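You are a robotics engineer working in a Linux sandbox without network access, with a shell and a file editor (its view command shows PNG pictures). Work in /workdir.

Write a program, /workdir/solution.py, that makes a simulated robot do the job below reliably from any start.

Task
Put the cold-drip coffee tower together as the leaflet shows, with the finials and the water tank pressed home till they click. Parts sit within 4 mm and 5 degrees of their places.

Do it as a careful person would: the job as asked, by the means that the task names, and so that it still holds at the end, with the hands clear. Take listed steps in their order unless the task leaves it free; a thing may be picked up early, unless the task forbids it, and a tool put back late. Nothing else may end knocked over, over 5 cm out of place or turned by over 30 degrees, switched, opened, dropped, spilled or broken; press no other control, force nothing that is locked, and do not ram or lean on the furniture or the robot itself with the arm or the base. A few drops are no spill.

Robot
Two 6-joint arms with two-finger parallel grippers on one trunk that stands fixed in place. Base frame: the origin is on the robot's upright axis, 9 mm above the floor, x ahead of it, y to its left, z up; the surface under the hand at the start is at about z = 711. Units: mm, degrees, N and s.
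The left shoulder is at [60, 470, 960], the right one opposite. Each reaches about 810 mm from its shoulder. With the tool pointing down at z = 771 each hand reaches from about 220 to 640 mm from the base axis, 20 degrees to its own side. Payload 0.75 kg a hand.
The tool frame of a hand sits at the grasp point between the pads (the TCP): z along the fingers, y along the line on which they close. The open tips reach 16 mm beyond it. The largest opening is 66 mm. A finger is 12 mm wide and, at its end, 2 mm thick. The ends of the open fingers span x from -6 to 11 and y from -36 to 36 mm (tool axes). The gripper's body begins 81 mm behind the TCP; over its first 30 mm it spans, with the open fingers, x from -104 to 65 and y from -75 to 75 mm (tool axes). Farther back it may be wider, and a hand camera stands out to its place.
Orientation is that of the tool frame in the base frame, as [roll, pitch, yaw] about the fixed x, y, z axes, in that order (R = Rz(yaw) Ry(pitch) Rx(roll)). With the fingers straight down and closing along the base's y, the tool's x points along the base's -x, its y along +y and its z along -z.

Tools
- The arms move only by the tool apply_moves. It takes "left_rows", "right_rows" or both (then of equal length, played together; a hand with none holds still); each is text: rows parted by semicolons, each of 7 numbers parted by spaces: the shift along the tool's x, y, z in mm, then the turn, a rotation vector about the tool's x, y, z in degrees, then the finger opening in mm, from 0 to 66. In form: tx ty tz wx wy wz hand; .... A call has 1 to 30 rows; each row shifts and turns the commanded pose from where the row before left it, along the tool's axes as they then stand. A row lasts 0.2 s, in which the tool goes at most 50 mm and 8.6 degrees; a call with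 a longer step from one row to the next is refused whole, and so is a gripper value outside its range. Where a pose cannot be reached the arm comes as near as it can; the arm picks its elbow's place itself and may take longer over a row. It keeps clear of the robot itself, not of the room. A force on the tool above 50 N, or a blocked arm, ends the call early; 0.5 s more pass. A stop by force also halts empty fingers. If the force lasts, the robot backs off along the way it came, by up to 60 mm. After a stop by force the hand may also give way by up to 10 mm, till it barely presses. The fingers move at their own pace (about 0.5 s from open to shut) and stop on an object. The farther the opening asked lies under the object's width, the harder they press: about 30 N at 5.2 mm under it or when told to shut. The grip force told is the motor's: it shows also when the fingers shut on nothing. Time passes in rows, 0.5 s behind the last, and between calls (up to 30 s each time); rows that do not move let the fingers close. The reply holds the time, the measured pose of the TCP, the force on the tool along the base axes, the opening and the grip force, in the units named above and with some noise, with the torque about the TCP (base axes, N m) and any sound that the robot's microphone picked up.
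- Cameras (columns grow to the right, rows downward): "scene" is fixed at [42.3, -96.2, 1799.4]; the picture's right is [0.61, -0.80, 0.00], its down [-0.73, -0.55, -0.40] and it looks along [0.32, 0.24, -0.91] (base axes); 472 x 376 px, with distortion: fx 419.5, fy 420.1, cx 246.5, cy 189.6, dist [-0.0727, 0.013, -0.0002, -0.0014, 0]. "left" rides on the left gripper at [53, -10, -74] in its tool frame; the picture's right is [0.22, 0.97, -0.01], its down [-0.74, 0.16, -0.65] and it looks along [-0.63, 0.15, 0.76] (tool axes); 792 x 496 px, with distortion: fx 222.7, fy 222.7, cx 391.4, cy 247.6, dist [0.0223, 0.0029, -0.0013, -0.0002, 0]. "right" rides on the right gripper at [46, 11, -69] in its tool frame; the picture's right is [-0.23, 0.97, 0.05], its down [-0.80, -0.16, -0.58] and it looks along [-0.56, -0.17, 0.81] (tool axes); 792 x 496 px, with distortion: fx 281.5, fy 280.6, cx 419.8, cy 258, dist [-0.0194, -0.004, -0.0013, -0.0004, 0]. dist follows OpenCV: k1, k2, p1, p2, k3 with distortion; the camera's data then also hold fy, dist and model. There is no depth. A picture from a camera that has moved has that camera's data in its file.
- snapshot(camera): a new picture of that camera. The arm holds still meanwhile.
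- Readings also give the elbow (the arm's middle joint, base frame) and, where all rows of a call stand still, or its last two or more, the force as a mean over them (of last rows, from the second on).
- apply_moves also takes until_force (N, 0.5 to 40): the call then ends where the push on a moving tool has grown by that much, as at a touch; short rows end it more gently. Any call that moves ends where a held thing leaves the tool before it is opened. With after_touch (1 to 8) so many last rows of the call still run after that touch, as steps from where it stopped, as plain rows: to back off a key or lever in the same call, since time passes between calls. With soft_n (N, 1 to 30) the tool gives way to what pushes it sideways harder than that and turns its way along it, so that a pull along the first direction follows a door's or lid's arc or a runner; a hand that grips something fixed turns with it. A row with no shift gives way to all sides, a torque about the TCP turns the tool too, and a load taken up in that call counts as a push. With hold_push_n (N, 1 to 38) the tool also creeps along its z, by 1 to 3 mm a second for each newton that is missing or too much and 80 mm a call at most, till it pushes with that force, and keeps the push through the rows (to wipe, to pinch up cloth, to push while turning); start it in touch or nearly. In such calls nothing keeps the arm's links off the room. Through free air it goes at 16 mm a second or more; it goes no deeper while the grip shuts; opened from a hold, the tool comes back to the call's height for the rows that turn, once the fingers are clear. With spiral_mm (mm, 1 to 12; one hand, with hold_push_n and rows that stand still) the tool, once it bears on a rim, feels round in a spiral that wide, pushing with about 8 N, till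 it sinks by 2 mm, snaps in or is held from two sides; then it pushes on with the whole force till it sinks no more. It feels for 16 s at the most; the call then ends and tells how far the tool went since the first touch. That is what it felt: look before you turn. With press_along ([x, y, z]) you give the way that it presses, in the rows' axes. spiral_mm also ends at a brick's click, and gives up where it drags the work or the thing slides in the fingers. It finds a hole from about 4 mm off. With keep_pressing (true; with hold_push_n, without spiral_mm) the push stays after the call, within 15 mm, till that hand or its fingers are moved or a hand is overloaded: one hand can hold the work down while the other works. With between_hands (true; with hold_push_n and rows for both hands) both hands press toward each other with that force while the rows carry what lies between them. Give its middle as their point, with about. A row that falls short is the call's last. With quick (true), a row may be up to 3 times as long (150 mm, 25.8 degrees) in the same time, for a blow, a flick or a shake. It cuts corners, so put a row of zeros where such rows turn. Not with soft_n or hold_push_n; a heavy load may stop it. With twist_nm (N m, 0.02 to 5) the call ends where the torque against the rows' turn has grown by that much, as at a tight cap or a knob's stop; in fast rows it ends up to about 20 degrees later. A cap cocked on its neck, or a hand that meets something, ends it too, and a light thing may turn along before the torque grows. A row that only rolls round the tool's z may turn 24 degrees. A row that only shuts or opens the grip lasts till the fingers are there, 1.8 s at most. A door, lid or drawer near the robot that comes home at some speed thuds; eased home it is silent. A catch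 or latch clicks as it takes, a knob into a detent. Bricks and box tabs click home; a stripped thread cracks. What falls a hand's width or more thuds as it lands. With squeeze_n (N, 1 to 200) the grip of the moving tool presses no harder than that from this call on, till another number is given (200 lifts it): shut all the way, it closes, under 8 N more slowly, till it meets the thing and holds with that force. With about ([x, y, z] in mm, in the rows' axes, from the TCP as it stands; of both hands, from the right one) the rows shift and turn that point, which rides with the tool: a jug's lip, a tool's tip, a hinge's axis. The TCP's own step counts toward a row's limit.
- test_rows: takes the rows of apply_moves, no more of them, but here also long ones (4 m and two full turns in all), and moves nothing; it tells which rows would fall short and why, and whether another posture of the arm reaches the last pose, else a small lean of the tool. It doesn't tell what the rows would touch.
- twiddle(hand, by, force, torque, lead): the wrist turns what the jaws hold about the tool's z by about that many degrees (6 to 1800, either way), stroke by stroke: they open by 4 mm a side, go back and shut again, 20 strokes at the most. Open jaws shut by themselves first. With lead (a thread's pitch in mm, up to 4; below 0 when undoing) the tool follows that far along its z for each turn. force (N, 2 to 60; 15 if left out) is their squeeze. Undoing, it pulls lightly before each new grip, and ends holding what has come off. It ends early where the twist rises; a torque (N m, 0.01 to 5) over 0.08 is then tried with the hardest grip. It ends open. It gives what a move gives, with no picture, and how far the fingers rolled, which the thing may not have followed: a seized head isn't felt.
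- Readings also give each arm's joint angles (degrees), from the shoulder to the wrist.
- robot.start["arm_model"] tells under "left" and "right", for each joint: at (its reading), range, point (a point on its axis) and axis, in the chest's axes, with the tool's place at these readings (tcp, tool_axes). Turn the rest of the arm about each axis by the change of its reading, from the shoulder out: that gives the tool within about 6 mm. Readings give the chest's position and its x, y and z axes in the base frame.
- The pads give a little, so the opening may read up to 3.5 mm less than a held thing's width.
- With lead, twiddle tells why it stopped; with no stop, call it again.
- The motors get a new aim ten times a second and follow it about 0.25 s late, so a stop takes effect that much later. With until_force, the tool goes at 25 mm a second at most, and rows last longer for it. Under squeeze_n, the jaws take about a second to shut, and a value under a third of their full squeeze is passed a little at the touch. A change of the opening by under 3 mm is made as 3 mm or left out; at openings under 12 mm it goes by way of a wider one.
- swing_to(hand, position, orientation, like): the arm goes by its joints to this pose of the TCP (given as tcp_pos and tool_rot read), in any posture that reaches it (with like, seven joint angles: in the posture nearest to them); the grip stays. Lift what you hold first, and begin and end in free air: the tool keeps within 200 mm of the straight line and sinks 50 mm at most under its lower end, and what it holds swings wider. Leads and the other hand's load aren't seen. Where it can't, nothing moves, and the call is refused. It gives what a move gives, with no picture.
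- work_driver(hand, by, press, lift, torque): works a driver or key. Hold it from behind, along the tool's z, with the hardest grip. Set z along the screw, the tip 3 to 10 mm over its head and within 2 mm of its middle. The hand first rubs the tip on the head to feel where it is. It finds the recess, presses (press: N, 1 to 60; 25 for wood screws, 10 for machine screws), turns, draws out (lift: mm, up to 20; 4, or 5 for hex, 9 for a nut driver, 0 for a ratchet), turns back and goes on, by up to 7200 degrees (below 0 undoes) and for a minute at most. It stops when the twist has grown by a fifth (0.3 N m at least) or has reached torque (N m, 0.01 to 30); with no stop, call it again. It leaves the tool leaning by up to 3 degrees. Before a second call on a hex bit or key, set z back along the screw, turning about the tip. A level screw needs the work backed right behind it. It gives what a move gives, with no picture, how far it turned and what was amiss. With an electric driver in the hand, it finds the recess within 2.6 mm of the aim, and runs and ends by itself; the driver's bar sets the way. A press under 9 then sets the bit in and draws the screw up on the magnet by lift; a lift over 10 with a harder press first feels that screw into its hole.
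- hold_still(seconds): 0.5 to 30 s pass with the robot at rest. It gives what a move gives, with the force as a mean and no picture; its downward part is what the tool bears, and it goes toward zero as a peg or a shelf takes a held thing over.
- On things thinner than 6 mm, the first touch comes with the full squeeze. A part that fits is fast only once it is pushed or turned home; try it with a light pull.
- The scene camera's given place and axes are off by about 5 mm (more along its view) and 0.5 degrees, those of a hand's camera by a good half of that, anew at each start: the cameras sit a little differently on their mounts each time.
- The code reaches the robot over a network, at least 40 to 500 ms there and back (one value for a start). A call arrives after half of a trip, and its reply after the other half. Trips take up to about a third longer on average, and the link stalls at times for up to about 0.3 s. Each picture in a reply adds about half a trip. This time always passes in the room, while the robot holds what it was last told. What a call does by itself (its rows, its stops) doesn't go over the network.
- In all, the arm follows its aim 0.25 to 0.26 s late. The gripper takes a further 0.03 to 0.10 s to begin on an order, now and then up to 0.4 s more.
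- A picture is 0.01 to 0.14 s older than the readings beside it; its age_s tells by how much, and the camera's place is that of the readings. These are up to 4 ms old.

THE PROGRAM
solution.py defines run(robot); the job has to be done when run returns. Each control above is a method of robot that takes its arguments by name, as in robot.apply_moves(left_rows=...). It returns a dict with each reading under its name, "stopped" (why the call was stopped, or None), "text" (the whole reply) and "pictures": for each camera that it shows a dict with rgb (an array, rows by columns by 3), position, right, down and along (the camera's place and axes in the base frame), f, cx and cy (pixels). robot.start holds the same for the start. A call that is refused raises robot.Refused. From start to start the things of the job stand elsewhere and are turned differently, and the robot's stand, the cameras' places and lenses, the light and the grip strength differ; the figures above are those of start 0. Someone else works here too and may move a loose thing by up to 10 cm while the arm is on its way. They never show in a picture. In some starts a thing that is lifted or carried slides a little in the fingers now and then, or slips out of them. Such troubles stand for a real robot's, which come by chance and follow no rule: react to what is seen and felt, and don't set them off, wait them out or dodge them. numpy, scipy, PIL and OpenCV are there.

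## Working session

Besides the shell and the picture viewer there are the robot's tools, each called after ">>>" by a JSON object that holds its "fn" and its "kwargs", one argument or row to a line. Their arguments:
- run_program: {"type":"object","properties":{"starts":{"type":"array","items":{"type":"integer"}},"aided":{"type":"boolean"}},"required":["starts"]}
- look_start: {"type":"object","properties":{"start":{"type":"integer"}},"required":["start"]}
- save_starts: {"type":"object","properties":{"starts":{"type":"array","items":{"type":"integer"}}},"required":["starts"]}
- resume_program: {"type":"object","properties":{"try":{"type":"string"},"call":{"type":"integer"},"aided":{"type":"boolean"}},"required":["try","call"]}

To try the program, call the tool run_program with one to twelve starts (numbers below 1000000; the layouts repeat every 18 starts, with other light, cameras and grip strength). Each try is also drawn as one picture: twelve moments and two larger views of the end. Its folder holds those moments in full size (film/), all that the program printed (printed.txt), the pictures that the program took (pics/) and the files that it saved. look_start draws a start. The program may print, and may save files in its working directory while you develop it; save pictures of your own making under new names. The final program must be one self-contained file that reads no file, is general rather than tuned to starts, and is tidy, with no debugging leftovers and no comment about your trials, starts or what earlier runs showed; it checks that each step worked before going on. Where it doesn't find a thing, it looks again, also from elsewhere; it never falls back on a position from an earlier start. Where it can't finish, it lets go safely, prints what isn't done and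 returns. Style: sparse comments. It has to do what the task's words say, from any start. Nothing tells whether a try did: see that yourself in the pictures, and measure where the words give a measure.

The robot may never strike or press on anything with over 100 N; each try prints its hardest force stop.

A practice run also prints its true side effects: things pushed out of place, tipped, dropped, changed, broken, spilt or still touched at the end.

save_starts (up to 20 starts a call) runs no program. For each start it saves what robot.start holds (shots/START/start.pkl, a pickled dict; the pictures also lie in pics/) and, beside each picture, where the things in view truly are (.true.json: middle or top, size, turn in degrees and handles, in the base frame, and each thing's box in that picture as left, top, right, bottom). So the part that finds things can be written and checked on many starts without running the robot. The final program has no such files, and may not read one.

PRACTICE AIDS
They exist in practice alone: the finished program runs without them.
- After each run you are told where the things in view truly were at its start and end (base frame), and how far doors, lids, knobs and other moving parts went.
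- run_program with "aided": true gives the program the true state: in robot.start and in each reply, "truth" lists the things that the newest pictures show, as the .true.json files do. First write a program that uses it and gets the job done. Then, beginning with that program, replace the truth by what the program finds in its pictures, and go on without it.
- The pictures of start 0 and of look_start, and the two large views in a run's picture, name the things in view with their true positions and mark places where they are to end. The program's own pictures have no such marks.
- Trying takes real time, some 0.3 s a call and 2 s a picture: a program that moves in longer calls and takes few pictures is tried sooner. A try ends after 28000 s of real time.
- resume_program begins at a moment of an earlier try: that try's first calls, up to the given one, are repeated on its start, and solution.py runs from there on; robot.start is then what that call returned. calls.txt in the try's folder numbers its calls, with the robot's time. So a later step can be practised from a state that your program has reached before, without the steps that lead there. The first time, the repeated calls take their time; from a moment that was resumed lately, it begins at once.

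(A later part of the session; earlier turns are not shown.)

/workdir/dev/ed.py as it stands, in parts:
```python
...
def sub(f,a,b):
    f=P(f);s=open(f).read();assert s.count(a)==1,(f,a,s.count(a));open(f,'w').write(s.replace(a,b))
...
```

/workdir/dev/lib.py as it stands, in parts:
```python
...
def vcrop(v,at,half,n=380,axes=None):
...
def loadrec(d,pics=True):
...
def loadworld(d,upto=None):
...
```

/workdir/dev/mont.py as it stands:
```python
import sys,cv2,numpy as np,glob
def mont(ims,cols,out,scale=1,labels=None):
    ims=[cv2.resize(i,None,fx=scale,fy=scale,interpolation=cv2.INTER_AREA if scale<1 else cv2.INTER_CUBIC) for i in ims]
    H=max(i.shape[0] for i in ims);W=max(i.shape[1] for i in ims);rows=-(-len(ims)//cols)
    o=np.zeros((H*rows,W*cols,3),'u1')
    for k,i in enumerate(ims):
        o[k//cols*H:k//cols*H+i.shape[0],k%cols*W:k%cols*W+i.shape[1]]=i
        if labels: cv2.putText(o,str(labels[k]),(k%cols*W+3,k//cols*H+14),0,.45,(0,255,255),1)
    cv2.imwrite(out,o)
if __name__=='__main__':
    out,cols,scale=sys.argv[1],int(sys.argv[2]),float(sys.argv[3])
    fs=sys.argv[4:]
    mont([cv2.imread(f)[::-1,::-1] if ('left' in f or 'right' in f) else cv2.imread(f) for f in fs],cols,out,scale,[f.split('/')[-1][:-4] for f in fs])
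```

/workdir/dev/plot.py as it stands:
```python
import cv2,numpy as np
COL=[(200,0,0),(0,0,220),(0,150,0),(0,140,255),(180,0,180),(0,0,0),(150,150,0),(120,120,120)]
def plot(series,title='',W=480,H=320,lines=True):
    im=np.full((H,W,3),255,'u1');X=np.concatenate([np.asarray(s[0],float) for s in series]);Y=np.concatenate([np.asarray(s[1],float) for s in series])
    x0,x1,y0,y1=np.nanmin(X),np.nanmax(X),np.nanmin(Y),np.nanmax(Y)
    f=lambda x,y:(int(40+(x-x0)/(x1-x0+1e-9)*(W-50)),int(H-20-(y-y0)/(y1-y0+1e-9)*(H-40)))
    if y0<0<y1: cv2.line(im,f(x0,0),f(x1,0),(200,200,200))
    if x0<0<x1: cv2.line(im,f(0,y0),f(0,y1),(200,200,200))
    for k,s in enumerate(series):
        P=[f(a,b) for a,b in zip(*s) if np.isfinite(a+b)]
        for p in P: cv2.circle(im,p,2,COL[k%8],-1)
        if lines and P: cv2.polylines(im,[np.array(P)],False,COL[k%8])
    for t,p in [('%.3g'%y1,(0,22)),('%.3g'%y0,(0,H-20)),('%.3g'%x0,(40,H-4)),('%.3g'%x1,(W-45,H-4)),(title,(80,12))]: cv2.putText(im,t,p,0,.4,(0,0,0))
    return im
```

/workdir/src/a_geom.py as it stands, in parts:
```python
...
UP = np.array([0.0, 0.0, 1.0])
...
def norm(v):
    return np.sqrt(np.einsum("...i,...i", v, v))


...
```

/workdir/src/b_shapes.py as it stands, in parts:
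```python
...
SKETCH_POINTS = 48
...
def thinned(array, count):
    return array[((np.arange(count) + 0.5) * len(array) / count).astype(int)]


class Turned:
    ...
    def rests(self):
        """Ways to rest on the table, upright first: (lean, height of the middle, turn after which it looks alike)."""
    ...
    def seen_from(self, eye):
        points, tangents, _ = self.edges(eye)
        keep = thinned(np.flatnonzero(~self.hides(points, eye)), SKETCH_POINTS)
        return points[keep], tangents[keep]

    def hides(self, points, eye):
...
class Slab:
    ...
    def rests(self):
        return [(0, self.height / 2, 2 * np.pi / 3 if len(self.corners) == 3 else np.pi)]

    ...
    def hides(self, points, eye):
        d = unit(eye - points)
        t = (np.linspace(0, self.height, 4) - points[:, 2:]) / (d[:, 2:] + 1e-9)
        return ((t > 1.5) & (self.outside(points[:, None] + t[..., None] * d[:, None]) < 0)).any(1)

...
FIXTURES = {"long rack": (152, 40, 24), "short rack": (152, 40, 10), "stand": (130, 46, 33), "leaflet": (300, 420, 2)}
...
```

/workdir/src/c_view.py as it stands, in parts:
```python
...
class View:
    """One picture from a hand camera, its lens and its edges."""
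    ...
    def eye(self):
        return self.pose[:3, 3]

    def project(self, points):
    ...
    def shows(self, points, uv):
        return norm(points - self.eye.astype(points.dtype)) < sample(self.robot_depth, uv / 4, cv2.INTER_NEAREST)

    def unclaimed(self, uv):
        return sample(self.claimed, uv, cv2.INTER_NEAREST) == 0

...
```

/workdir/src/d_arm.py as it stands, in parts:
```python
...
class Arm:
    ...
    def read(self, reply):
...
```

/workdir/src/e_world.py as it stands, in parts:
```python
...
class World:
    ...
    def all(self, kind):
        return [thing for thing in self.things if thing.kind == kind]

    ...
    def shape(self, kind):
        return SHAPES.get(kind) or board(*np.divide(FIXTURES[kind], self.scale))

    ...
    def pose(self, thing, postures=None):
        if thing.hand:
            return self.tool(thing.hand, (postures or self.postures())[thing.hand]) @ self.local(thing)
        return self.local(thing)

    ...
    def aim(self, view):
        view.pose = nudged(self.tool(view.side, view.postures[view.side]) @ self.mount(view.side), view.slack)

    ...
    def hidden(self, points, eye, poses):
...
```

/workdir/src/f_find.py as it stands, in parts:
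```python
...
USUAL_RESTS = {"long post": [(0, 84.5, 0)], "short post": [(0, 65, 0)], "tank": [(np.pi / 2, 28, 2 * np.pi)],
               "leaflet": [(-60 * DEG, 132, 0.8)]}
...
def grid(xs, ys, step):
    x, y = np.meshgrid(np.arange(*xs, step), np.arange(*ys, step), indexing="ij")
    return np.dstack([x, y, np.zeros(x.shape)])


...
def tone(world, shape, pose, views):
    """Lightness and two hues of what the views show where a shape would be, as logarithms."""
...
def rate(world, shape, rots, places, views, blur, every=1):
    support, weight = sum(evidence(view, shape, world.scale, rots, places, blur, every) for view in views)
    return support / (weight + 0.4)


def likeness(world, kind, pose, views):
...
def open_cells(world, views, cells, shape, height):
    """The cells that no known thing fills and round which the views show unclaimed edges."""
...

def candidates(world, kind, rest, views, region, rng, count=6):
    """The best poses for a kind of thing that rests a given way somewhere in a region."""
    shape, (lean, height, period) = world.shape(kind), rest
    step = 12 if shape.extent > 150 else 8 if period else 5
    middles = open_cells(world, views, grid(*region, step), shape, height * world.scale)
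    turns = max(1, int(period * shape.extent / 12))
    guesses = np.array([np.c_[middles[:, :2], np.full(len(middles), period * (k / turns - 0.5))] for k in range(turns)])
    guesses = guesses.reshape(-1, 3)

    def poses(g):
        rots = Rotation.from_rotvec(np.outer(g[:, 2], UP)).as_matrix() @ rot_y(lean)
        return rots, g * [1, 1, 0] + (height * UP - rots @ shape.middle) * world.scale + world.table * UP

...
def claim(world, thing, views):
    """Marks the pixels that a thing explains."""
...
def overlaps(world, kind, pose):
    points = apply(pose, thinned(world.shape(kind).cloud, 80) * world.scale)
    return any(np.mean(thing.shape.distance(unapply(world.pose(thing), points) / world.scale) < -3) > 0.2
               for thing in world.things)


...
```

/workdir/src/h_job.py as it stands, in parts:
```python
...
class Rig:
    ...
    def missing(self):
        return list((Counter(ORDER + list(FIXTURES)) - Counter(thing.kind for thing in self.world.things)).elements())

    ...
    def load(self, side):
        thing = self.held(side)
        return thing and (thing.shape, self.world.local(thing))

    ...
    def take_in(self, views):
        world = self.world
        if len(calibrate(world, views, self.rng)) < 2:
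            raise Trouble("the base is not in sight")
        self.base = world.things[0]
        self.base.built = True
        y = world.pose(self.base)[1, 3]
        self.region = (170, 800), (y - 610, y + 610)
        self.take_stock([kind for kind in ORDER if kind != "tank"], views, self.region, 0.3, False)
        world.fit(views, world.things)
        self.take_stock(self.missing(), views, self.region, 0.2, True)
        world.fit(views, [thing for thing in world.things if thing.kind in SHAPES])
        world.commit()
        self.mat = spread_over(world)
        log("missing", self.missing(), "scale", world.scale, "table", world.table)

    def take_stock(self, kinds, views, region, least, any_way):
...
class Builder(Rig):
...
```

```bash
cd /workdir && sed -n 291,560p src/h_job.py; cat dev/e2.py dev/rec.py dev/lib.py dev/t.py dev/tp.py dev/build.py dev/ed.py dev/show.py
```

```text
def aside(grasp, tool):
    """Round parts that nearly fill the open hand are slid in and out sideways, by this shift."""
    back = unit(np.cross(tool[:3, 1], UP))
    return back * np.sign(back @ (SHOULDER[grasp.side] - tool[:3, 3])) * 16 * (grasp.width > WIDEST - 7)


class Builder(Rig):
    def seat_pose(self, seat):
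        if not seat.host:
            return seat.offset
        spin = rot_z(bearing(self.world.pose(self.base)[:3, 0]))
        return frame(spin, apply(self.world.pose(seat.host), seat.offset * self.world.scale))

    def offset(self, thing, seat):
        pose = self.world.pose(thing)
        return gap(facing(thing, self.seat_pose(seat), pose), pose)

    def sits(self, thing, seat, within):
        off = self.offset(thing, seat)
        return max(norm(off[:2]), off[2], norm(off[3:]) / (1.4 * DEG)) < within

    def choose(self, kind):
        """The loose part of a kind that is nearest to the base, and the free seat farthest from its side."""
        world = self.world
        host, height, depth = SEATS[kind]
        offsets = CORNERS if kind == "long post" else [np.zeros(3)]
        seats = [Seat(thing, offset + height * UP, depth * world.scale) for thing in world.all(host) for offset in offsets]
        seats = [seat for seat in seats
                 if all(norm(self.offset(thing, seat)[:2]) > 20 for thing in world.all(kind) if thing.built)]
        thing = min((thing for thing in world.all(kind) if not thing.built),
                    key=lambda thing: (not thing.hand, norm(gap(world.pose(thing), world.pose(self.base))[:2])))
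        shoulder = SHOULDER[thing.hand or HANDS[bool(world.pose(thing)[1, 3] < 0)]]
        return thing, max(seats, key=lambda seat: norm(self.seat_pose(seat)[:3, 3] - shoulder))

    def sight(self, thing, eyes, slide, tower=()):
        """Measures how a part sits in the hand, allowing for it to have slid and turned between the fingertips."""
        self.feel(thing)
        views = [self.look(eye) for eye in eyes]
        for shift, tilt in ((slide, 2.5 * slide), (4, 10), (4, 20)):
            self.world.jolt([thing], np.r_[shift, slide / 3, shift, np.radians([tilt / 3, tilt, tilt / 3])], 10 * UP)
            if self.observe(views, thing, tower):
                log("  in hand", shown(self.world.local(thing), inverse(thing.grasp.pose)))
                return
        raise Lost(thing)

    def pick(self, thing, grasp, station):
        world, side, arm = self.world, grasp.side, self.arms[grasp.side]

        def tool():
            return facing(thing, world.pose(thing), station.pose @ inverse(grasp.pose)) @ grasp.pose

        def wanted():
            return gap(world.tool(side), tool())[:3]

        self.travel(other(side), HOME)
        self.travel(side, world.joints(side, station.above, station.q))
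        arm.rest()
        self.confirm(thing, side)
        arm.opening = span(grasp.width)
        back, lift = aside(grasp, tool()), gap(station.pose, station.above)[:3]
        clear = world.cloud(thing)[:, 2].max() + 22 - tool()[2, 3]
        self.glide(side, shifted(tool(), back + min(clear, lift[2]) * UP), 10)
        self.confirm(thing, side)
        if not back.any() and wanted()[2] < -25:
            self.glide(side, shifted(tool(), 10 * UP), 6)
        if not self.inch(side, lambda: wanted() + back, -UP, 6) and wanted()[2] < -3:
            self.glide(side, station.above, 9)
            return
        if back.any():
            self.inch(side, wanted, -unit(back), 6, firm=True)
        local = inverse(world.tool(side)) @ tool() @ inverse(grasp.pose)
        arm.grip(0)
        log("  grip %.1f of %.1f" % (arm.width, grasp.width), shown(local, inverse(grasp.pose)))
        self.feel(thing)
        local[1, 3] -= apply(local @ grasp.pose, 10 * UP)[1]
        world.put(thing, local, np.full(6, 1e-3), hand=side)
        self.glide(side, shifted(world.tool(side), lift), 9)
        self.sight(thing, [side], 1.5)

    def clicked(self):
        return any(sound in arm.heard for arm in self.arms.values() for sound in ("snap", "click"))

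    def press(self, thing, seat):
        """Bears down harder and harder, holding the tool's line, till the part clicks; takes a new grip if it doesn't."""
        world, side, arm = self.world, thing.hand, self.arms[thing.hand]
        line = world.tool(side)
        for again in range(3):
            if again:
                arm.grip(span(thing.grasp.width))
                self.glide(side, shifted(line, 6 * UP), 4)
                self.inch(side, lambda: gap(world.tool(side), line)[:3], -UP, 3)
                arm.grip(0)
            for _ in range(18):
                if self.clicked() or arm.force[2] > HARDEST_PUSH:
                    break
                arm.bear_down(4.5, gap(world.tool(side), line) * [0.7, 0.7, 0, 0.7, 0.7, 0.7])
                log("      press", shown(world.tool(side), line), arm.force, arm.width, arm.heard, arm.stopped or "")
                if arm.stopped or self.offset(thing, seat)[2] < -6:
                    break
            arm.relax()
            if self.clicked():
                thing.clicked = True
                return

    def insert(self, thing, station, seat, eyes):
        """Lowers a held part into its seat, drawing back and looking afresh whenever it meets a rim."""
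        world, side, arm = self.world, thing.hand, self.arms[thing.hand]
        tower = self.tower() if seat.host else []
        for each in self.arms.values():
            each.heard = ""
        for peck in range(PECKS):
            goal = facing(thing, self.seat_pose(seat), station.pose @ world.local(thing))
            height = np.clip(self.offset(thing, seat)[2], 0, seat.depth) + 8
            self.glide(side, shifted(goal, height * UP) @ inverse(world.local(thing)), 8)
            self.sight(thing, eyes, 0.6 if peck else 0.3, tower)
            if norm(self.offset(thing, seat)[3:]) > 1.2 * DEG:
                self.glide(side, shifted(goal, (height - 1) * UP) @ inverse(world.local(thing)), 4)
            probe = self.rng.normal(size=3) * [1, 1, 0] * min(0.25 * peck, 0.9) * bool(seat.depth)
            entered = self.inch(side, lambda: probe + max(seat.depth - 4, 0) * UP - self.offset(thing, seat)[:3], -UP, 2.5)
            if not (entered and self.inch(side, lambda: -self.offset(thing, seat)[:3], -UP, 6, firm=True)):
                arm.relax()
            world.jolt(self.tower(), doubt(0.5, 0.05, 0.02, 0.3))
            self.feel(thing)
            log("  at", peck, shown(world.pose(thing), goal))
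            if self.offset(thing, seat)[2] < max(3 + 0.3 * peck, seat.depth / 2):
                if not seat.host:
                    return True
                if thing.kind in CLICKS:
                    self.press(thing, seat)
                    return True
                self.sight(thing, eyes, 0.3, tower)
                log("  seen at", self.offset(thing, seat) / [1, 1, 1, DEG, DEG, DEG])
                if self.sits(thing, seat, 1.8 + 0.25 * peck) or (seat.depth > 9 and self.offset(thing, seat)[2] < 3 + 2 * peck):
                    return True
        return False

    def place(self, thing, station, seat):
        world, grasp, side, arm = self.world, thing.grasp, thing.hand, self.arms[thing.hand]
        self.travel(other(side), HOME)
        self.travel(side, world.joints(side, station.above, station.q))
        mouth = self.seat_pose(seat)[:3, 3] + seat.depth * UP
        eyes = HANDS if seat.host and self.watch(other(side), mouth, [station.q]) else [side]
        arm.rest()
        for part in self.tower():
            world.loosen(part.index, doubt(0.3, 0.1, 0.15, 0.1))
        self.sight(thing, eyes, 1.5, self.tower() if seat.host else [])
        if not self.insert(thing, station, seat, eyes):
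            self.glide(side, station.above, 9)
            return
        pose, lift = world.pose(thing), gap(station.pose, station.above)[:3]
        arm.grip(span(grasp.width))
        world.put(thing, pose, doubt(1.5, 2, 1.5, 1), on=seat.host)
        away = shifted(world.tool(side), aside(grasp, world.tool(side)))
        if aside(grasp, away).any():
            self.glide(side, shifted(away, 2 * UP), 5)
        self.glide(side, shifted(away, lift), 9)
        arm.grip(WIDEST)
        if seat.host:
            seen = self.observe([self.look(eye) for eye in eyes], thing, self.tower())
            log("  end", self.offset(thing, seat) / [1, 1, 1, DEG, DEG, DEG])
            thing.built = thing.clicked or (seen and self.sits(thing, seat, 5 if thing.kind in CLICKS else 3))

    def move(self, thing, seat):
        """Takes a part to its seat or to a spot from which it can get there; with no seat, out of the way."""
        def plan():
            planner = Planner(self.world, thing, self.mat)
            return planner.plan(self.seat_pose(seat), seat.depth, self.rng) if seat else planner.park()

        if not thing.hand:
            option, _ = plan()
            log(thing.kind.upper(), option.grasp.side, "lean %d" % round(arccos(-option.grasp.pose[2, 2]) / DEG), "up" * int(option.grasp.pose[2, 0] > 0.01), "cost %.1f" % option.cost)
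            thing.grasp = option.grasp
            self.pick(thing, option.grasp, option.stations[0])
        if thing.hand:
            option, spot = plan()
            if spot is not None:
                log("  RELAY", spot[:3, 3], spot[2, 2])
            self.place(thing, option.stations[-1], seat if spot is None else Seat(None, spot, 0))

    def hemmed_in(self):
        """Builds the tower in thought, and returns a part that it would put out of easy reach, if there is one."""
        trial = copy.deepcopy(self, {id(self.robot): None})
        for kind in ORDER[:min([ORDER.index(kind) for kind in self.missing() if kind in ORDER] + [len(ORDER)])]:
            thing, seat = trial.choose(kind)
            real = self.world.things[trial.world.things.index(thing)]
            now, later = (Planner(world, part, self.mat).effort() for world, part in ((self.world, real), (trial.world, thing)))
            if later > now + 2 * DETOUR:
                return real
            trial.world.put(thing, trial.seat_pose(seat), doubt(1, 1, 1, 1))
            thing.built = True
        return None

    def clear_site(self):
        for thing in itertools.islice(iter(self.hemmed_in, None), ATTEMPTS):
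            try:
                self.move(thing, None)
            except Lost as lost:
                self.recover(*lost.args)

    def withdraw(self, side):
        """Raises a hand till it is free."""
        arm, world = self.arms[side], self.world
        room, tool = Room(world, side), world.tool(side)
        for rise in range(0, 200, 20):
            if room.clearance(world.joints(side, shifted(tool, rise * UP), arm.q), arm.width, self.load(side)) > 22:
                break
        if rise:
            self.glide(side, shifted(tool, rise * UP), 9)

    def recover(self, thing):
        """Finds a thing again that was moved or has slipped, keeping high over all the places where it may be."""
        world = self.world
        middle, height = world.cloud(thing).mean(0), np.ptp(world.cloud(thing)[:, 2])
        log("  LOST", thing.kind, middle, thing.hand, self.arms["left"].heard, self.arms["right"].heard)
        if thing.hand and self.arms[thing.hand].width > 4:
            raise Trouble("the %s is not seen in the hand" % thing.kind)
        if thing.built:
            height = max(world.cloud(part)[:, 2].max() for part in self.tower()) - world.table
        else:
            world.things.remove(thing)
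        area = grid((-200, 201), (-200, 201), 20).reshape(-1, 3)
        world.shunned = [area[norm(area) < 90 + thing.shape.radius] + np.r_[middle[:2], world.table + height]]
        try:
            for side, arm in self.arms.items():
                if not arm.opening and not self.held(side):
                    arm.grip(arm.width + 12)
                self.withdraw(side)
                if 0 < arm.opening < WIDEST:
                    arm.grip(WIDEST)
            if thing.built:
                self.seek_tower()
            elif not self.seek(thing.kind, middle) and thing.kind in FIXTURES:
                thing.vouched = True
                world.things.append(thing)
        except Lost as lost:
            self.recover(*lost.args)
        finally:
            world.shunned = []

    def add_part(self, kind):
        done = len(self.tower())
        for _ in range(ATTEMPTS):
            if all(thing.built for thing in self.world.all(kind)) and not self.seek(kind, self.world.pose(self.base)[:3, 3]):
                raise Trouble("the %s is nowhere in sight" % kind)
            try:
                self.move(*self.choose(kind))
            except Lost as lost:
                self.recover(*lost.args)
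            if len(self.tower()) > done:
                return
        raise Trouble("the %s does not go into its place" % kind)

import traceback,glob
np.set_printoptions(precision=1,suppress=True,linewidth=200)
_L=None;_T=[0]
def log(*a):
    _T[0]=_R.last.get('time_s',_T[0]);print('%d/%d'%(_R.n,_T[0]),*a,file=_L,flush=True)
def save(b,i):
    r=b.robot;b.robot=None
    for a in b.arms.values(): a.robot=None
    sh=[t.shape for t in b.world.things]
    st=dict(x=b.world.x,mean=b.world.mean,cov=b.world.cov,things=[{k:v for k,v in vars(t).items() if k not in('shape','grasp','seat')} for t in b.world.things],arms={h:dict(vars(a)) for h,a in b.arms.items()},region=b.region,mat=b.mat,n=r.n,i=i)
    pickle.dump(st,open('s%d.pkl'%i,'wb'));b.robot=r;log('saved',i)
    for a in b.arms.values(): a.robot=r
def load(robot,f):
    st=pickle.load(open(f,'rb'));b=Builder.__new__(Builder);b.robot=robot;b.arms={}
    for h,d in st['arms'].items(): a=b.arms[h]=Arm.__new__(Arm);vars(a).update(d);a.robot=robot
    w=b.world=World(b.arms);w.x,w.mean,w.cov=st['x'],st['mean'],st['cov']
    for d in st['things']: t=Thing(d['kind'],w.shape(d['kind']),d['index']);vars(t).update(d);w.things.append(t)
    b.rng=np.random.default_rng(1);b.base=w.things[0];b.region=st['region'];b.mat=st['mat'];return b,st['i']
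_obs=Rig.observe
def _observe(self,views,thing,tower=()):
    w=self.world;prior=(w.mean.copy(),w.cov.copy());ok=None
    try: ok=_obs(self,views,thing,tower);return ok
    finally:
        for v in views: w.aim(v)
        pickle.dump(dict(n=_R.n,ok=ok,views=[(v.side,v.n,v.pose,v.postures,v.slack) for v in views],x=w.x.copy(),things=[(t.kind,t.index,t.anchor,t.hand,t.built) for t in w.things],wanted=[w.things.index(thing)],tower=len(tower),prior=prior,mounts={h:a.mount for h,a in self.arms.items()}),_O);_O.flush()
Rig.observe=_observe
_look=Rig.look
def _lk(self,side):
    v=_look(self,side);v.n=_R.n;return v
Rig.look=_lk
def run(robot):
    global _L,_R,_O
    cv2.setNumThreads(1)
    _R=robot=Rec(robot);_L=open('log.txt','w');_O=open('obs.pkl','wb')
    if robot.start.get('time_s',1)>0: b,first=load(robot,open('/workdir/dev/resume.txt').read().strip())
    else: b=Builder(robot);b.survey();b.clear_site();first=0;save(b,0)
    for i,kind in list(enumerate(ORDER))[first:]:
        try: b.add_part(kind)
        except Trouble as t: log('TROUBLE',t);print(i,t);return
        except Exception: log(traceback.format_exc());print(i,'crash');return
        save(b,i+1)
    for h in HANDS: b.travel(h,HOME)
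    print('done; cpu %d'%time.process_time())


import pickle, time
class Rec:
    """dev only: records calls and replies"""
    def __init__(s, robot):
        s.r=robot;s.start=robot.start;s.Refused=robot.Refused;s.f=open('rec.pkl','wb');s.n=s.tries=0;s.t0=time.time();s.keep('start',{},robot.start)
    def keep(s,name,k,r):
        r=dict(r);r['pictures']={c:{**p,'rgb':cv2.imencode('.png',np.asarray(p['rgb']),[cv2.IMWRITE_PNG_COMPRESSION,1])[1]} for c,p in r.get('pictures',{}).items()}
        pickle.dump((name,k,r),s.f);s.f.flush();s.last=r
    def __getattr__(s,name):
        def f(**k):
            s.tries+=1
            if s.tries>2400 or time.time()-s.t0>3000: raise SystemError('watchdog')
            r=getattr(s.r,name)(**k);s.n+=1;s.keep(name,k,r);return r
        return f
import sys,glob,pickle,json,time,collections
sys.path.insert(0,'/workdir/dev')
for _f in sorted(glob.glob('/workdir/src/*.py')): exec(compile(open(_f).read(),_f,'exec'))
from mont import mont
from plot import plot
np.set_printoptions(precision=2,suppress=True,linewidth=200)
NAME={'tower base':'base','cork coaster':'coaster','coffee beaker':'beaker','long tower post':'long post','short tower post':'short post','filter shelf':'filter shelf','valve shelf':'valve shelf','grounds cup':'cup','steel sieve':'sieve','drip spreader':'spreader','drip valve':'valve','tank lid':'lid','brass finial':'finial','water tank':'tank'}
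SC=dict(zip([0,1,2,3,4,5,6,7,8,9,10,11,13,14,15,16,17],np.array([1.034, 0.968, 0.979, 0.983, 0.982, 1.041, 1.034, 1.011, 0.964, 0.914, 0.934, 0.923, 1.032, 0.998, 0.929, 1.043, 0.918])*170/164))
def vcrop(v,at,half,n=380,axes=None):
    at=np.array(at,float);z=unit(at-v.pose[:3,3]);x=unit(np.cross(z,UP));y=np.cross(z,x)
    if axes is not None: x,y=axes
    g=np.linspace(-half,half,n);uv=v.project(at+g[None,:,None]*x+g[:,None,None]*y).astype('f4')
    im=cv2.remap(np.ascontiguousarray(v.rgb[...,::-1]),uv,None,cv2.INTER_CUBIC)
    e=v.pose[:3,3].copy();nn=np.cross(x,y)
    def to(P):
        d=P-e;Q=e+d*(((at-e)@nn)/(d@nn))[:,None]-at;return (np.c_[Q@x,Q@y]/half+1)*(n-1)/2
    return im,to
def dots(im,uv,col,r=1):
    for p in uv:
        if np.abs(p).max()<1e4: cv2.circle(im,(int(p[0]*16),int(p[1]*16)),int(r*16),col,-1,cv2.LINE_AA,4)
def loadrec(d,pics=True):
    out=[]
    with open(d+'/rec.pkl','rb') as f:
        while 1:
            try: n,k,r=pickle.load(f)
            except Exception: return out
            if pics:
                for p in r['pictures'].values(): p['rgb']=cv2.imdecode(p['rgb'],1)
            out.append((n,k,r))
def loadworld(d,upto=None):
    R=loadrec(d)
    class Ro: start=R[0][2]
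    w=World({h:Arm(Ro,h) for h in HANDS});V=[]
    for n,k,r in R[:upto]:
        if 'left_force' in r:
            for a in w.arms.values(): a.read(r)
        elif k.get('camera') in HANDS: V.append(w.view(k['camera'],r['pictures'][k['camera']]))
    return w,V,R[0][2].get('truth')
def truepose(t,sc):
    n=NAME[t['name']];T=frame(rot_z(t['yaw']*DEG),t['centre'])@frame(None,[0,-15.5*sc*('shelf' in n),-SHAPES[n].height*sc/2]);return n,T
def draw(w,v,things=None,z=1):
    o=Outline(w,v,things or w.things,3);im=cv2.resize(v.rgb[...,::-1],None,fx=z,fy=z,interpolation=cv2.INTER_CUBIC);dots(im,(o.uv+.5)*z-.5,(0,255,0),.7);return im[::-1,::-1].copy()
def loadobs(d):
    out=[]
    with open(d+'/obs.pkl','rb') as f:
        while 1:
            try: out.append(pickle.load(f))
            except Exception: return out
def rebuild(R,o):
    class Ro: start=R[0][2]
    w=World({h:Arm(Ro,h) for h in HANDS});w.x=o['x'].copy();w.mean=w.x.copy();w.cov=np.eye(len(w.x))*1e-8
    for k,i,a,h,b in o['things']:
        t=Thing(k,w.shape(k),i);t.anchor,t.hand,t.built=a,h,b;w.things.append(t)
    V=[]
    for side,n,pose,post,slack in o['views']:
        r=next(R[j][2] for j in range(n,-1,-1) if 'left_force' in R[j][2])
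        for a in w.arms.values(): a.read(r)
        p=dict(R[n][2]['pictures'][side]);p['rgb']=cv2.imdecode(p['rgb'],1);v=w.view(side,p);v.slack=slack;w.aim(v);V.append(v)
    return w,V,[w.things[i] for i in o['wanted']]
exec(open("/workdir/dev/lib.py").read())
for s in map(int,sys.argv[1:]):
    t0=time.time()
    w,V,tr=loadworld(f'../runs/008_start{s}')
    for a in w.arms.values(): a.robot=None
    b=Builder.__new__(Builder);b.world=w;b.arms=w.arms;b.rng=np.random.default_rng(0);b.robot=None;b.take_in(V)
    off=gap(truepose(tr[0],SC[s])[1],w.pose(w.things[0]))[:3]
    E=[(min([99]+[norm(w.pose(th)[:3,3]-truepose(t,SC[s])[1][:3,3]-off) for th in w.all(NAME[t['name']])]),t['name']) for t in tr]
    print(s,round(time.time()-t0),'sc%.3f'%(w.scale-SC[s]),b.missing(),[(n,int(e)) for e,n in E if e>4],flush=True)
    pickle.dump(b,open(f'/tmp/w{s}.pkl','wb'))
exec(open("/workdir/dev/lib.py").read())
for s in map(int,sys.argv[1:]):
    b=pickle.load(open(f'/tmp/w{s}.pkl','rb'));w=b.world;out=[];t0=time.time()
    for t in w.things: t.shape=w.shape(t.kind)
    for th in itertools.islice(iter(b.hemmed_in,None),4):
        o,via=Planner(w,th,b.mat).park();out.append('PARK %s %.0f'%(th.kind,o.cost));settle(w,th,via)
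    for kind in ORDER:
        if all(t.built for t in w.all(kind)): out.append(kind+' MISSING');break
        th,seat=b.choose(kind);txt=kind[:2]+kind[-1]
        for k in range(3):
            try: o,via=Planner(w,th,b.mat).plan(b.seat_pose(seat),seat.depth,b.rng)
            except Trouble: txt+=' NOPLAN';break
            txt+=' %s%d%s:%.0f'%(o.grasp.side[0],round(arccos(-o.grasp.pose[2,2])/DEG),'u'*int(o.grasp.pose[2,0]>.01),o.cost)
            if via is None: break
            settle(w,th,via);txt+='>'
        if '>' in txt or 'NO' in txt or o.cost>8 or kind=='tank': out.append(txt)
        w.put(th,b.seat_pose(seat),doubt(1,1,1,1),on=seat.host);th.built=True
    print(s,'%.0fs'%(time.time()-t0),w.pose(w.things[0])[:2,3].round(),' | '.join(out),flush=True)
import glob,sys
def text(extra=()):
    return ''.join(open(f).read() for f in sorted(glob.glob('/workdir/src/*.py'))+list(extra))
if __name__=='__main__':
    open('/workdir/solution.py','w').write(text(sys.argv[1:]))
def P(f): return f if '/' in f else __import__('glob').glob('/workdir/src/%s_*.py'%f)[0]
def sub(f,a,b):
    f=P(f);s=open(f).read();assert s.count(a)==1,(f,a,s.count(a));open(f,'w').write(s.replace(a,b))
def cut(f,a,b,new):
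    f=P(f);s=open(f).read();i=s.index(a);j=s.index(b,i) if b else len(s);open(f,'w').write(s[:i]+new+s[j:])
"""show.py run:n[,n..][:half] ... crops around the wanted thing with outlines"""
exec(open("/workdir/dev/lib.py").read())
ims=[];lab=[]
for a in sys.argv[1:]:
    d,ns,*h=a.split(':');d=glob.glob('/workdir/runs/'+d.replace('_','_start'))[0];R=loadrec(d,False);O=loadobs(d)
    for n in ns.split(','):
        o=min(O,key=lambda o:abs(o['n']-int(n)));w,V,W=rebuild(R,o)
        for v in V[-2:]:
            t=W[0];half=float(h[0]) if h else t.shape.extent*1.35+10
            if half==0: im=cv2.resize(draw(w,v),(400,250))
            else:
                im,to=vcrop(v,apply(w.pose(t),t.shape.middle*w.scale),abs(half),400);P={u:w.pose(u) for u in w.things}
                for u in w.things if half>0 else []:
                    p=apply(P[u],u.shape.edges(unapply(P[u],v.eye)/w.scale)[0]*w.scale);p=p[~w.hidden(p,v.eye,P)&v.shows(p,v.project(p))];dots(im,to(p),(0,255,0) if u in W else (255,255,0),.5)
            ims.append(im);lab.append('%s %d %s %s'%(a.split(':')[0],o['n'],v.side[0],o['ok']))
mont(ims,min(len(ims),4 if len(ims)!=6 else 3),'/workdir/v/a.png',1 if len(ims)<7 else .85,lab)
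```

```bash
cd /workdir/dev && export OMP_NUM_THREADS=1 OPENBLAS_NUM_THREADS=1 && python3 - <<'E'
exec(open('/workdir/dev/ed.py').read())
sub('b','''        keep = thinned(np.flatnonzero(~self.hides(points, eye)), SKETCH_POINTS)
''','''        hidden = self.hides(points, eye)
        keep = thinned(np.flatnonzero(hidden == hidden.min()), SKETCH_POINTS)
''')
E
(timeout 550 python3 t.py 0 1 2 3 4 5 > /tmp/a.txt 2>&1 &  timeout 550 python3 t.py 6 7 8 9 10 11 > /tmp/b.txt 2>&1; wait); cat /tmp/a.txt /tmp/b.txt
```

```text
0 39 sc-0.005 [] []
1 48 sc-0.004 [] []
2 38 sc-0.007 [] []
3 51 sc-0.006 ['tank'] [('drip valve', 34)]
4 51 sc-0.006 [] []
5 46 sc-0.006 [] []
6 41 sc-0.004 [] []
7 44 sc-0.007 [] []
8 42 sc-0.005 [] []
9 52 sc-0.007 [] []
10 42 sc-0.005 [] []
11 47 sc-0.005 [] [('coffee beaker', 4)]
```

```bash
cd /workdir/dev && export OMP_NUM_THREADS=1 OPENBLAS_NUM_THREADS=1 && cat map.py && python3 map.py 3 10
```

```text
exec(open("/workdir/dev/lib.py").read())
ims=[]
for s in sys.argv[1:]:
    if '_' in s:
        st=pickle.load(open('/workdir/runs/'+s.split(':')[0].replace('_','_start')+'/s%s.pkl'%(s+':0').split(':')[1],'rb'));w=World({});w.x=st['x']
        for d in st['things']: t=Thing(d['kind'],w.shape(d['kind']),d['index']);vars(t).update(d);w.things.append(t)
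    else: w=pickle.load(open(f'/tmp/w{s}.pkl','rb')).world
    im=np.zeros((220,420,3),'u1');im[-1]=im[:,-1]=90
    for t in w.things:
        c=w.cloud(t);dots(im,np.c_[210-(c[:,1]-50)/3,270-c[:,0]/3],(0,255,255) if t.kind=='finial' else (0,160,255) if t.kind=='valve' else (160,160,160) if t.kind in SHAPES else (255,100,0),.3)
    ims.append(im)
mont(ims,3,'/workdir/v/a.png',1,sys.argv[1:])
```

View /workdir/v/a.png

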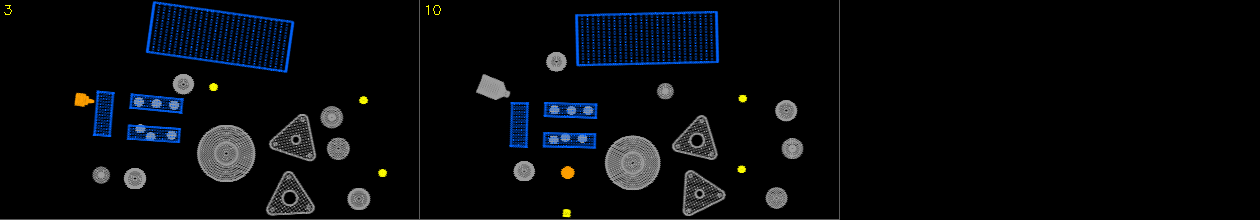

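```bash
cd /workdir/dev && export OMP_NUM_THREADS=1 OPENBLAS_NUM_THREADS=1 && cat > t4.py <<'E'
exec(open("/workdir/dev/lib.py").read())
ims=[];lab=[]
for s,kinds in ((3,['valve','tank']),(10,['finial'])):
    w0,V,tr=loadworld(f'../runs/008_start{s}')
    b=pickle.load(open(f'/tmp/w{s}.pkl','rb'));w=b.world
    for t in w.things: t.shape=w.shape(t.kind)
    print([(t['name'],np.round(t['centre']),np.round(t['size'])) for t in tr if 'valve' in t['name']])
    print([(t.kind,w.pose(t)[:3,3].round()) for t in w.things if t.kind in kinds])
    w.things=[t for t in w.things if t.kind not in kinds]
    for v in V: w.aim(v)
    for t in w.things: claim(w,t,V)
    for k in kinds:
        for rest in USUAL_RESTS.get(k,[])+w.shape(k).rests():
            C=sorted([(likeness(w,k,p,V),rate(w,w.shape(k),p[None,:3,:3],p[None,:3,3],V,1.5)[0],i,p) for i,p in enumerate(candidates(w,k,rest,V,b.region,b.rng))],key=lambda e:-e[0])
            print(s,k,np.round(rest,2),[('%.2f %.2f'%(l,e),p[:2,3].round()) for l,e,i,p in C[:4]])
    if s==3:
        at=np.array([510,420,w.table+15])
        for v in sorted(V,key=lambda v:norm(v.eye-at)+1e3*(not v.shows(at[None],v.project(at[None]))[0]))[:3]:
            ims.append(vcrop(v,at,110,400)[0]);lab.append('3')
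    else:
        r=loadrec(f'../runs/008_start{s}')[0][2];ims.append(r['pictures']['scene']['rgb'][...,::-1].copy());lab.append('10')
mont(ims,4,'/workdir/v/a.png',1,lab)
E
python3 t4.py
```

```text
[('valve shelf', array([ 403., -213.,  715.]), array([140., 126.,  10.])), ('drip valve', array([508., 425., 727.]), array([35., 35., 49.]))]
[('valve', array([507., 403., 728.]))]
3 valve [ 0. 24.  0.] [('0.11 0.15', array([386., 218.])), ('0.10 0.17', array([ 232., -417.])), ('0.08 0.17', array([170., 288.])), ('0.08 0.17', array([670., 231.]))]
3 valve [ 1.57 16.8   6.28] [('0.34 0.50', array([506., 403.])), ('0.22 0.28', array([520., 478.])), ('0.17 0.26', array([141., 207.])), ('0.16 0.24', array([142., 167.]))]
3 valve [ 1.05 13.61  6.28] [('0.18 0.25', array([509., 414.])), ('0.14 0.21', array([543., 445.])), ('0.13 0.21', array([222., 583.])), ('0.10 0.20', array([503., 430.]))]
3 valve [ 3.14 24.    0.  ] [('0.19 0.28', array([396.,  65.])), ('0.18 0.27', array([374.,  74.])), ('0.18 0.24', array([504., 283.])), ('0.16 0.23', array([397., 155.]))]
3 tank [ 1.57 28.    6.28] [('0.41 0.41', array([582., 472.])), ('0.37 0.38', array([538., 358.])), ('0.19 0.20', array([591., 439.])), ('0.11 0.19', array([640., 221.]))]
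3 tank [ 0.  45.5  0. ] [('0.06 0.17', array([168., 266.])), ('0.06 0.16', array([168., 292.])), ('0.06 0.17', array([166., 236.])), ('0.06 0.17', array([169., 252.]))]
3 tank [ 1.57 28.    6.28] [('0.40 0.40', array([582., 472.])), ('0.38 0.38', array([535., 358.])), ('0.20 0.20', array([591., 442.])), ('0.10 0.19', array([646., 216.]))]
3 tank [ 3.14 45.5   0.  ] [('0.07 0.20', array([162., 251.])), ('0.07 0.20', array([163., 230.])), ('0.06 0.19', array([164., 185.])), ('0.06 0.19', array([163., 218.]))]
3 tank [ 1.   31.66  6.28] [('0.23 0.23', array([586., 459.])), ('0.18 0.19', array([594., 441.])), ('0.18 0.19', array([542., 369.])), ('0.18 0.19', array([497., 441.]))]
[('valve shelf', array([ 242., -152.,  730.]), array([133., 119.,  10.])), ('drip valve', array([294., 236., 748.]), array([33., 33., 47.]))]
[('finial', array([ 303., -284.,  724.])), ('finial', array([ 516., -287.,  723.])), ('finial', array([163., 242., 729.]))]
10 finial [0. 9. 0.] [('0.39 0.51', array([ 303., -284.])), ('0.34 0.41', array([ 515., -287.])), ('0.27 0.34', array([383.,  94.])), ('0.23 0.30', array([344., 118.]))]
10 finial [1.57 9.   6.28] [('0.26 0.36', array([179., 241.])), ('0.26 0.35', array([162., 238.])), ('0.23 0.32', array([178., 298.])), ('0.23 0.32', array([179., 263.]))]
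```

View /workdir/v/a.png

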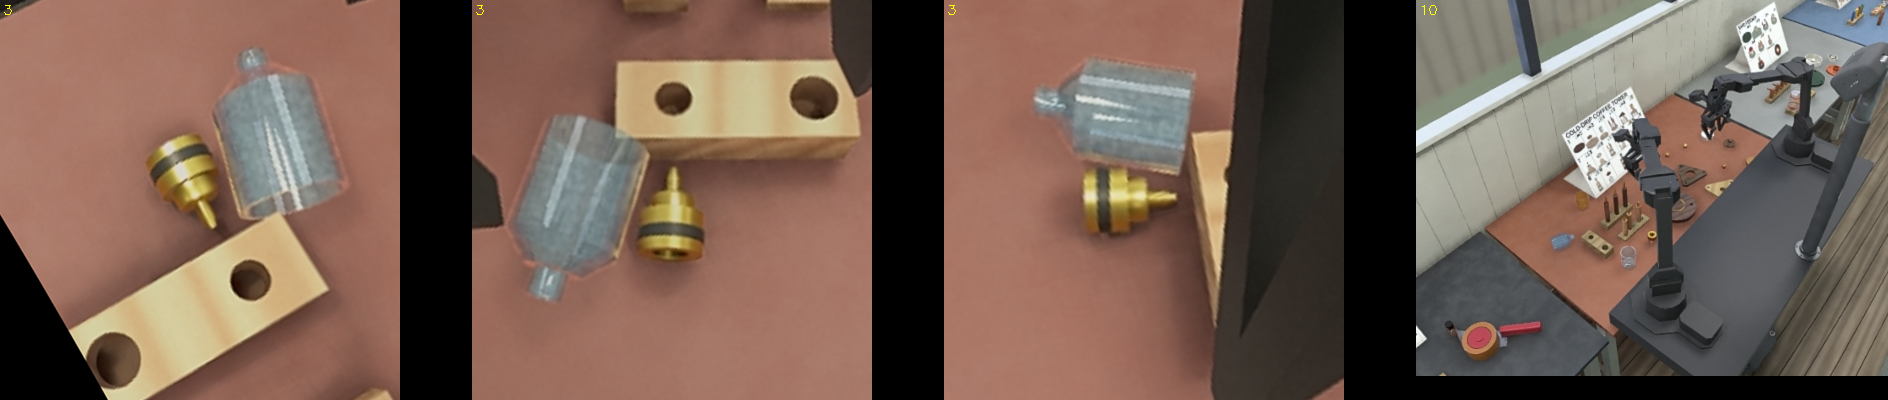

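```bash
cd /workdir/dev && export OMP_NUM_THREADS=1 OPENBLAS_NUM_THREADS=1 && cat > t4.py <<'E'
exec(open("/workdir/dev/lib.py").read())
ims=[];lab=[]
s=10
w0,V,tr=loadworld(f'../runs/008_start{s}')
b=pickle.load(open(f'/tmp/w{s}.pkl','rb'));w=b.world
for t in w.things: t.shape=w.shape(t.kind)
r=loadrec(f'../runs/008_start{s}')[0][2];sv=View('scene',r['pictures']['scene'],{})
rays=sv.rays(1)
for u,v in ((269,145),(252,152),(306,162)):
    d=rays[v,u];p=sv.eye+d*(w.table+9-sv.eye[2])/d[2];print(p)
    if u==252: at=p
w.things=[t for t in w.things if t.kind!='finial']
for v in V: w.aim(v)
for t in w.things: claim(w,t,V)
for v in sorted(V,key=lambda v:norm(v.eye-at)+1e3*(not v.shows(at[None],v.project(at[None]))[0]))[:8]:
    uv=v.project(at[None]);ims.append(vcrop(v,at,80,300)[0]);lab.append('%s %d %s %s'%(v.side,norm(v.eye-at),v.shows(at[None],uv)[0],v.unclaimed(uv)[0]))
mont(ims,4,'/workdir/v/a.png',1,lab)
C=candidates(w,'finial',(0,9,0),V,((at[0]-40,at[0]+40),(at[1]-40,at[1]+40)),b.rng)
print([('%.2f'%likeness(w,'finial',p,V),rate(w,w.shape('finial'),p[None,:3,:3],p[None,:3,3],V,1.5),tone(w,w.shape('finial'),p,V),p[:2,3].round()) for p in C[:2]])
E
python3 t4.py
```

```text
[ 534.94 -312.78  732.98]
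[ 567.29 -223.02  732.98]
[ 335.56 -319.82  732.98]
[('0.36', array([0.4]), array([4.76, 0.37, 0.74]), array([ 542., -186.])), ('0.03', array([0.04]), array([4.81, 0.36, 0.45]), array([ 604., -201.]))]
```

View /workdir/v/a.png

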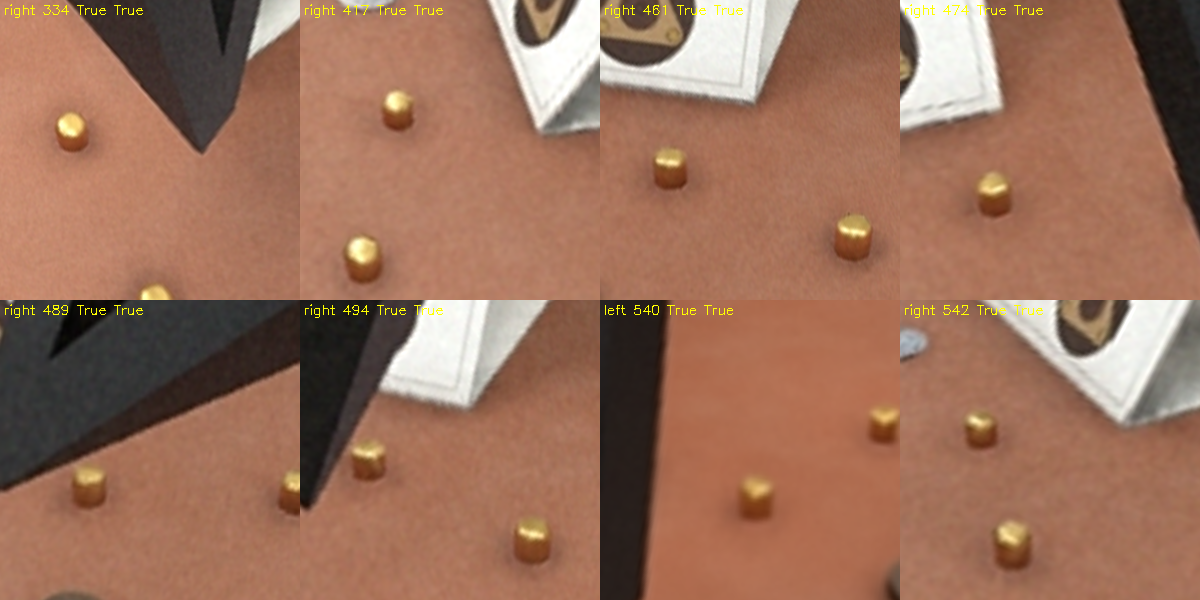

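```bash
cd /workdir/dev && export OMP_NUM_THREADS=1 OPENBLAS_NUM_THREADS=1 && cat > t4.py <<'E'
exec(open("/workdir/dev/lib.py").read())
for s in range(12):
    w0,V,tr=loadworld(f'../runs/008_start{s}')
    b=pickle.load(open(f'/tmp/w{s}.pkl','rb'));w=b.world
    for t in w.things: t.shape=w.shape(t.kind)
    T=[w.pose(t)[:3,3] for t in w.all('finial')]
    if s==10: T[2]=np.array([542,-186,w.table])
    w.things=[t for t in w.things if t.kind=='base']
    for v in V: w.aim(v)
    for t in w.things: claim(w,t,V)
    sh=w.shape('finial');M=open_cells(w,V,grid(*b.region,5),sh,9);P=M-9*UP;R=np.broadcast_to(np.eye(3),(len(P),3,3))
    s1=rate(w,sh,R,P,V,3,4);s2=rate(w,sh,R,P,V,3)
    out=[]
    for t in T:
        i=np.flatnonzero(norm((P-t)[:,:2])<4)
        out.append((len(i),) if not len(i) else (int((s1>s1[i].max()).sum()),int((s2>s2[i].max()).sum()),round(s2[i].max(),2)))
    print(s,len(M),out,flush=True)
E
python3 t4.py
```

```text
0 20865 [(0, 0, np.float64(0.49)), (4, 4, np.float64(0.37)), (2, 2, np.float64(0.42))]
1 20490 [(5, 5, np.float64(0.29)), (3, 18, np.float64(0.25)), (24, 23, np.float64(0.24))]
2 19283 [(0, 0, np.float64(0.44)), (1, 1, np.float64(0.44)), (3, 4, np.float64(0.34))]
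3 19814 [(0, 0, np.float64(0.49)), (3, 2, np.float64(0.38)), (1, 1, np.float64(0.47))]
4 20908 [(0, 0, np.float64(0.47)), (1, 1, np.float64(0.44)), (2, 2, np.float64(0.42))]
5 21872 [(1, 0, np.float64(0.57)), (0, 1, np.float64(0.56)), (5, 6, np.float64(0.33))]
6 19641 [(2, 2, np.float64(0.52)), (0, 0, np.float64(0.55)), (1, 1, np.float64(0.52))]
7 21914 [(0, 0, np.float64(0.51)), (1, 1, np.float64(0.46)), (3, 3, np.float64(0.39))]
8 18589 [(0, 0, np.float64(0.4)), (4, 10, np.float64(0.3)), (5, 17, np.float64(0.27))]
9 17729 [(2, 2, np.float64(0.41)), (1, 1, np.float64(0.42)), (0, 0, np.float64(0.44))]
10 20100 [(0, 1, np.float64(0.39)), (2, 27, np.float64(0.3)), (25, 54, np.float64(0.24))]
11 18026 [(0, 0, np.float64(0.43)), (2, 4, np.float64(0.36)), (3, 8, np.float64(0.33))]
```

```bash
cd /workdir/dev && export OMP_NUM_THREADS=1 OPENBLAS_NUM_THREADS=1 && python3 - <<'E'
exec(open('/workdir/dev/ed.py').read())
sub('f','def candidates(world, kind, rest, views, region, rng, count=6):','def candidates(world, kind, rest, views, region, rng):')
sub('f','''    step = 12 if shape.extent > 150 else 8 if period else 5
''','''    step, count = 12 if shape.extent > 150 else 8 if period else 5, 20 if shape.extent < 20 else 7
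''')
E
cat > t4.py <<'E'
exec(open("/workdir/dev/lib.py").read())
_ov=overlaps;_lk=likeness
def overlaps(w,k,p):
    r=_ov(w,k,p)
    if k in('tank','stand','valve'): print('  ov',k,p[:2,3].round(),p[2,2].round(2),r)
    return r
_id=identify
def identify(w,kinds,views,*a):
    for k,p in _id(w,kinds,views,*a):
        print(k,p[:2,3].round(),'%.2f'%likeness(w,k,p,views),end=' | ');yield k,p
s=3
w,V,tr=loadworld(f'../runs/008_start{s}')
b=Builder.__new__(Builder);b.world=w;b.arms=w.arms;b.rng=np.random.default_rng(0);b.robot=None;b.take_in(V)
C=candidates(w,'tank',USUAL_RESTS['tank'][0],V,b.region,b.rng)
print([('%.2f'%likeness(w,'tank',p,V),p[:2,3].round(),_ov(w,'tank',p)) for p in C[:4]])
E
python3 t4.py
```

```text
valve shelf [ 392. -206.] 0.72 | spreader [ 215. -394.] 0.66 | sieve [287. 378.] 0.64 | coaster [ 365. -333.] 0.64 | short post [406. 166.] 0.59 | lid [ 460. -313.] 0.59 | long post [506. 264.] 0.59 | long post [501. 211.] 0.58 | beaker [275. 276.] 0.59 | long post [496. 158.] 0.58 | filter shelf [ 218. -188.] 0.56 | short post [402. 229.] 0.52 | short post [425. 259.] 0.54 | finial [ 510. -408.] 0.49 | finial [550.  41.] 0.50 | finial [ 293. -465.] 0.47 | cup [558. 131.] 0.46 |   ov stand [470. 370.] 1.0 False
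stand [470. 370.] 0.78 | short rack [410. 220.] 0.72 | long rack [501. 212.] 0.70 | leaflet [701.  21.] 0.65 |   ov valve [507. 402.] 0.0 False
valve [507. 402.] 0.34 | [('0.40', array([581., 472.]), False), ('0.36', array([532., 359.]), False), ('0.06', array([647., 380.]), False), ('0.10', array([640., 220.]), False)]
```

```bash
cd /workdir/dev && export OMP_NUM_THREADS=1 OPENBLAS_NUM_THREADS=1 && python3 - <<'E'
exec(open('/workdir/dev/ed.py').read())
sub('h','''        self.take_stock(self.missing(), views, self.region, 0.2, True)
''','''        self.take_stock(FIXTURES, views, self.region, 0.25, False)
        for least, any_way in ((0.25, False), (0.25, True), (0.2, True)):
            self.take_stock(self.missing(), views, self.region, least, any_way)
''')
sub('f','''< -3) > 0.2
''','''< -3) > 0.12
''')
E
sed -i "s/if e>4\],flush=True)/if e>4],[w.pose(t)[:3,3].round() for t in w.things if t.kind=='tank'],[(t.kind,w.pose(t)[2,2].round(1)) for t in w.things if w.pose(t)[2,2]<.97 and t.kind not in('tank','leaflet')],flush=True)/" t.py
(timeout 550 python3 t.py 0 1 2 3 4 5 > /tmp/a.txt 2>&1 &  timeout 550 python3 t.py 6 7 8 9 10 11 > /tmp/b.txt 2>&1; wait); cat /tmp/a.txt /tmp/b.txt
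```

```text
0 34 sc-0.005 [] [] [array([397., 525., 745.])] []
1 38 sc-0.004 [] [] [array([546., 473., 750.])] []
2 31 sc-0.007 [] [] [array([461., 286., 756.])] []
3 42 sc-0.005 [] [('drip valve', 34)] [array([580., 473., 741.])] [('valve', np.float64(0.0))]
4 39 sc-0.006 [] [] [array([613., 508., 759.])] []
5 36 sc-0.006 [] [] [array([444., 461., 750.])] []
6 35 sc-0.004 [] [] [array([507., 351., 751.])] []
7 46 sc-0.008 [] [] [array([351., 483., 722.])] []
8 33 sc-0.005 [] [] [array([519., 349., 744.])] []
9 42 sc-0.007 [] [] [array([455., 437., 740.])] []
10 33 sc-0.005 [] [] [array([528., 417., 752.])] []
11 37 sc-0.005 [] [('coffee beaker', 4)] [array([571., 471., 751.])] []
```

```bash
cd /workdir/dev && export OMP_NUM_THREADS=1 OPENBLAS_NUM_THREADS=1; (timeout 550 python3 tp.py 0 1 2 3 4 5 > /tmp/a.txt 2>&1 &  timeout 550 python3 tp.py 6 7 8 9 10 11 > /tmp/b.txt 2>&1; wait); cat /tmp/a.txt /tmp/b.txt
```

```text
0 23s [428. 188.] cor r20:5> l0:3 | spr l40:9 | fil r50:18 | fil r10:4> l10:3 | fil r10:4> l10:3 | tak l80:3 | lid r10:1> l20:1
1 11s [407.  19.] tak l90:4
2 16s [ 353. -109.] sie l0:1> r10:3 | tak l60:1
3 13s [351.   3.] vae NOPLAN | tak l60:2
4 17s [400. 111.] cor r30:8 | vaf l30u:10 | fil r10u:4> l10:3 | tak l90:5
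5 23s [410. 162.] cor r20:4> l0:3 | fif l30:12 | spr r50:9 | fil r30:7> l10:3 | fil r10u:4> l10:3 | tak l60:2 | lid r20:2> l20:1
6 17s [424.  66.] fif r30:11 | vaf r0:4> l20:5 | fil r10u:3> l20:4 | tak l60:2
7 17s [477.  19.] sie r20:2> l20:4 | vaf r30u:12> l20:5 | fil r50:15 | tak l50:1
8 12s [336. -22.] tak l60:1
9 17s [398.  14.] PARK finial 10 | tak l60:2
10 12s [323.  43.] tak l80:2
11 10s [352.  70.] fil r40:9 | tak l80:3
```

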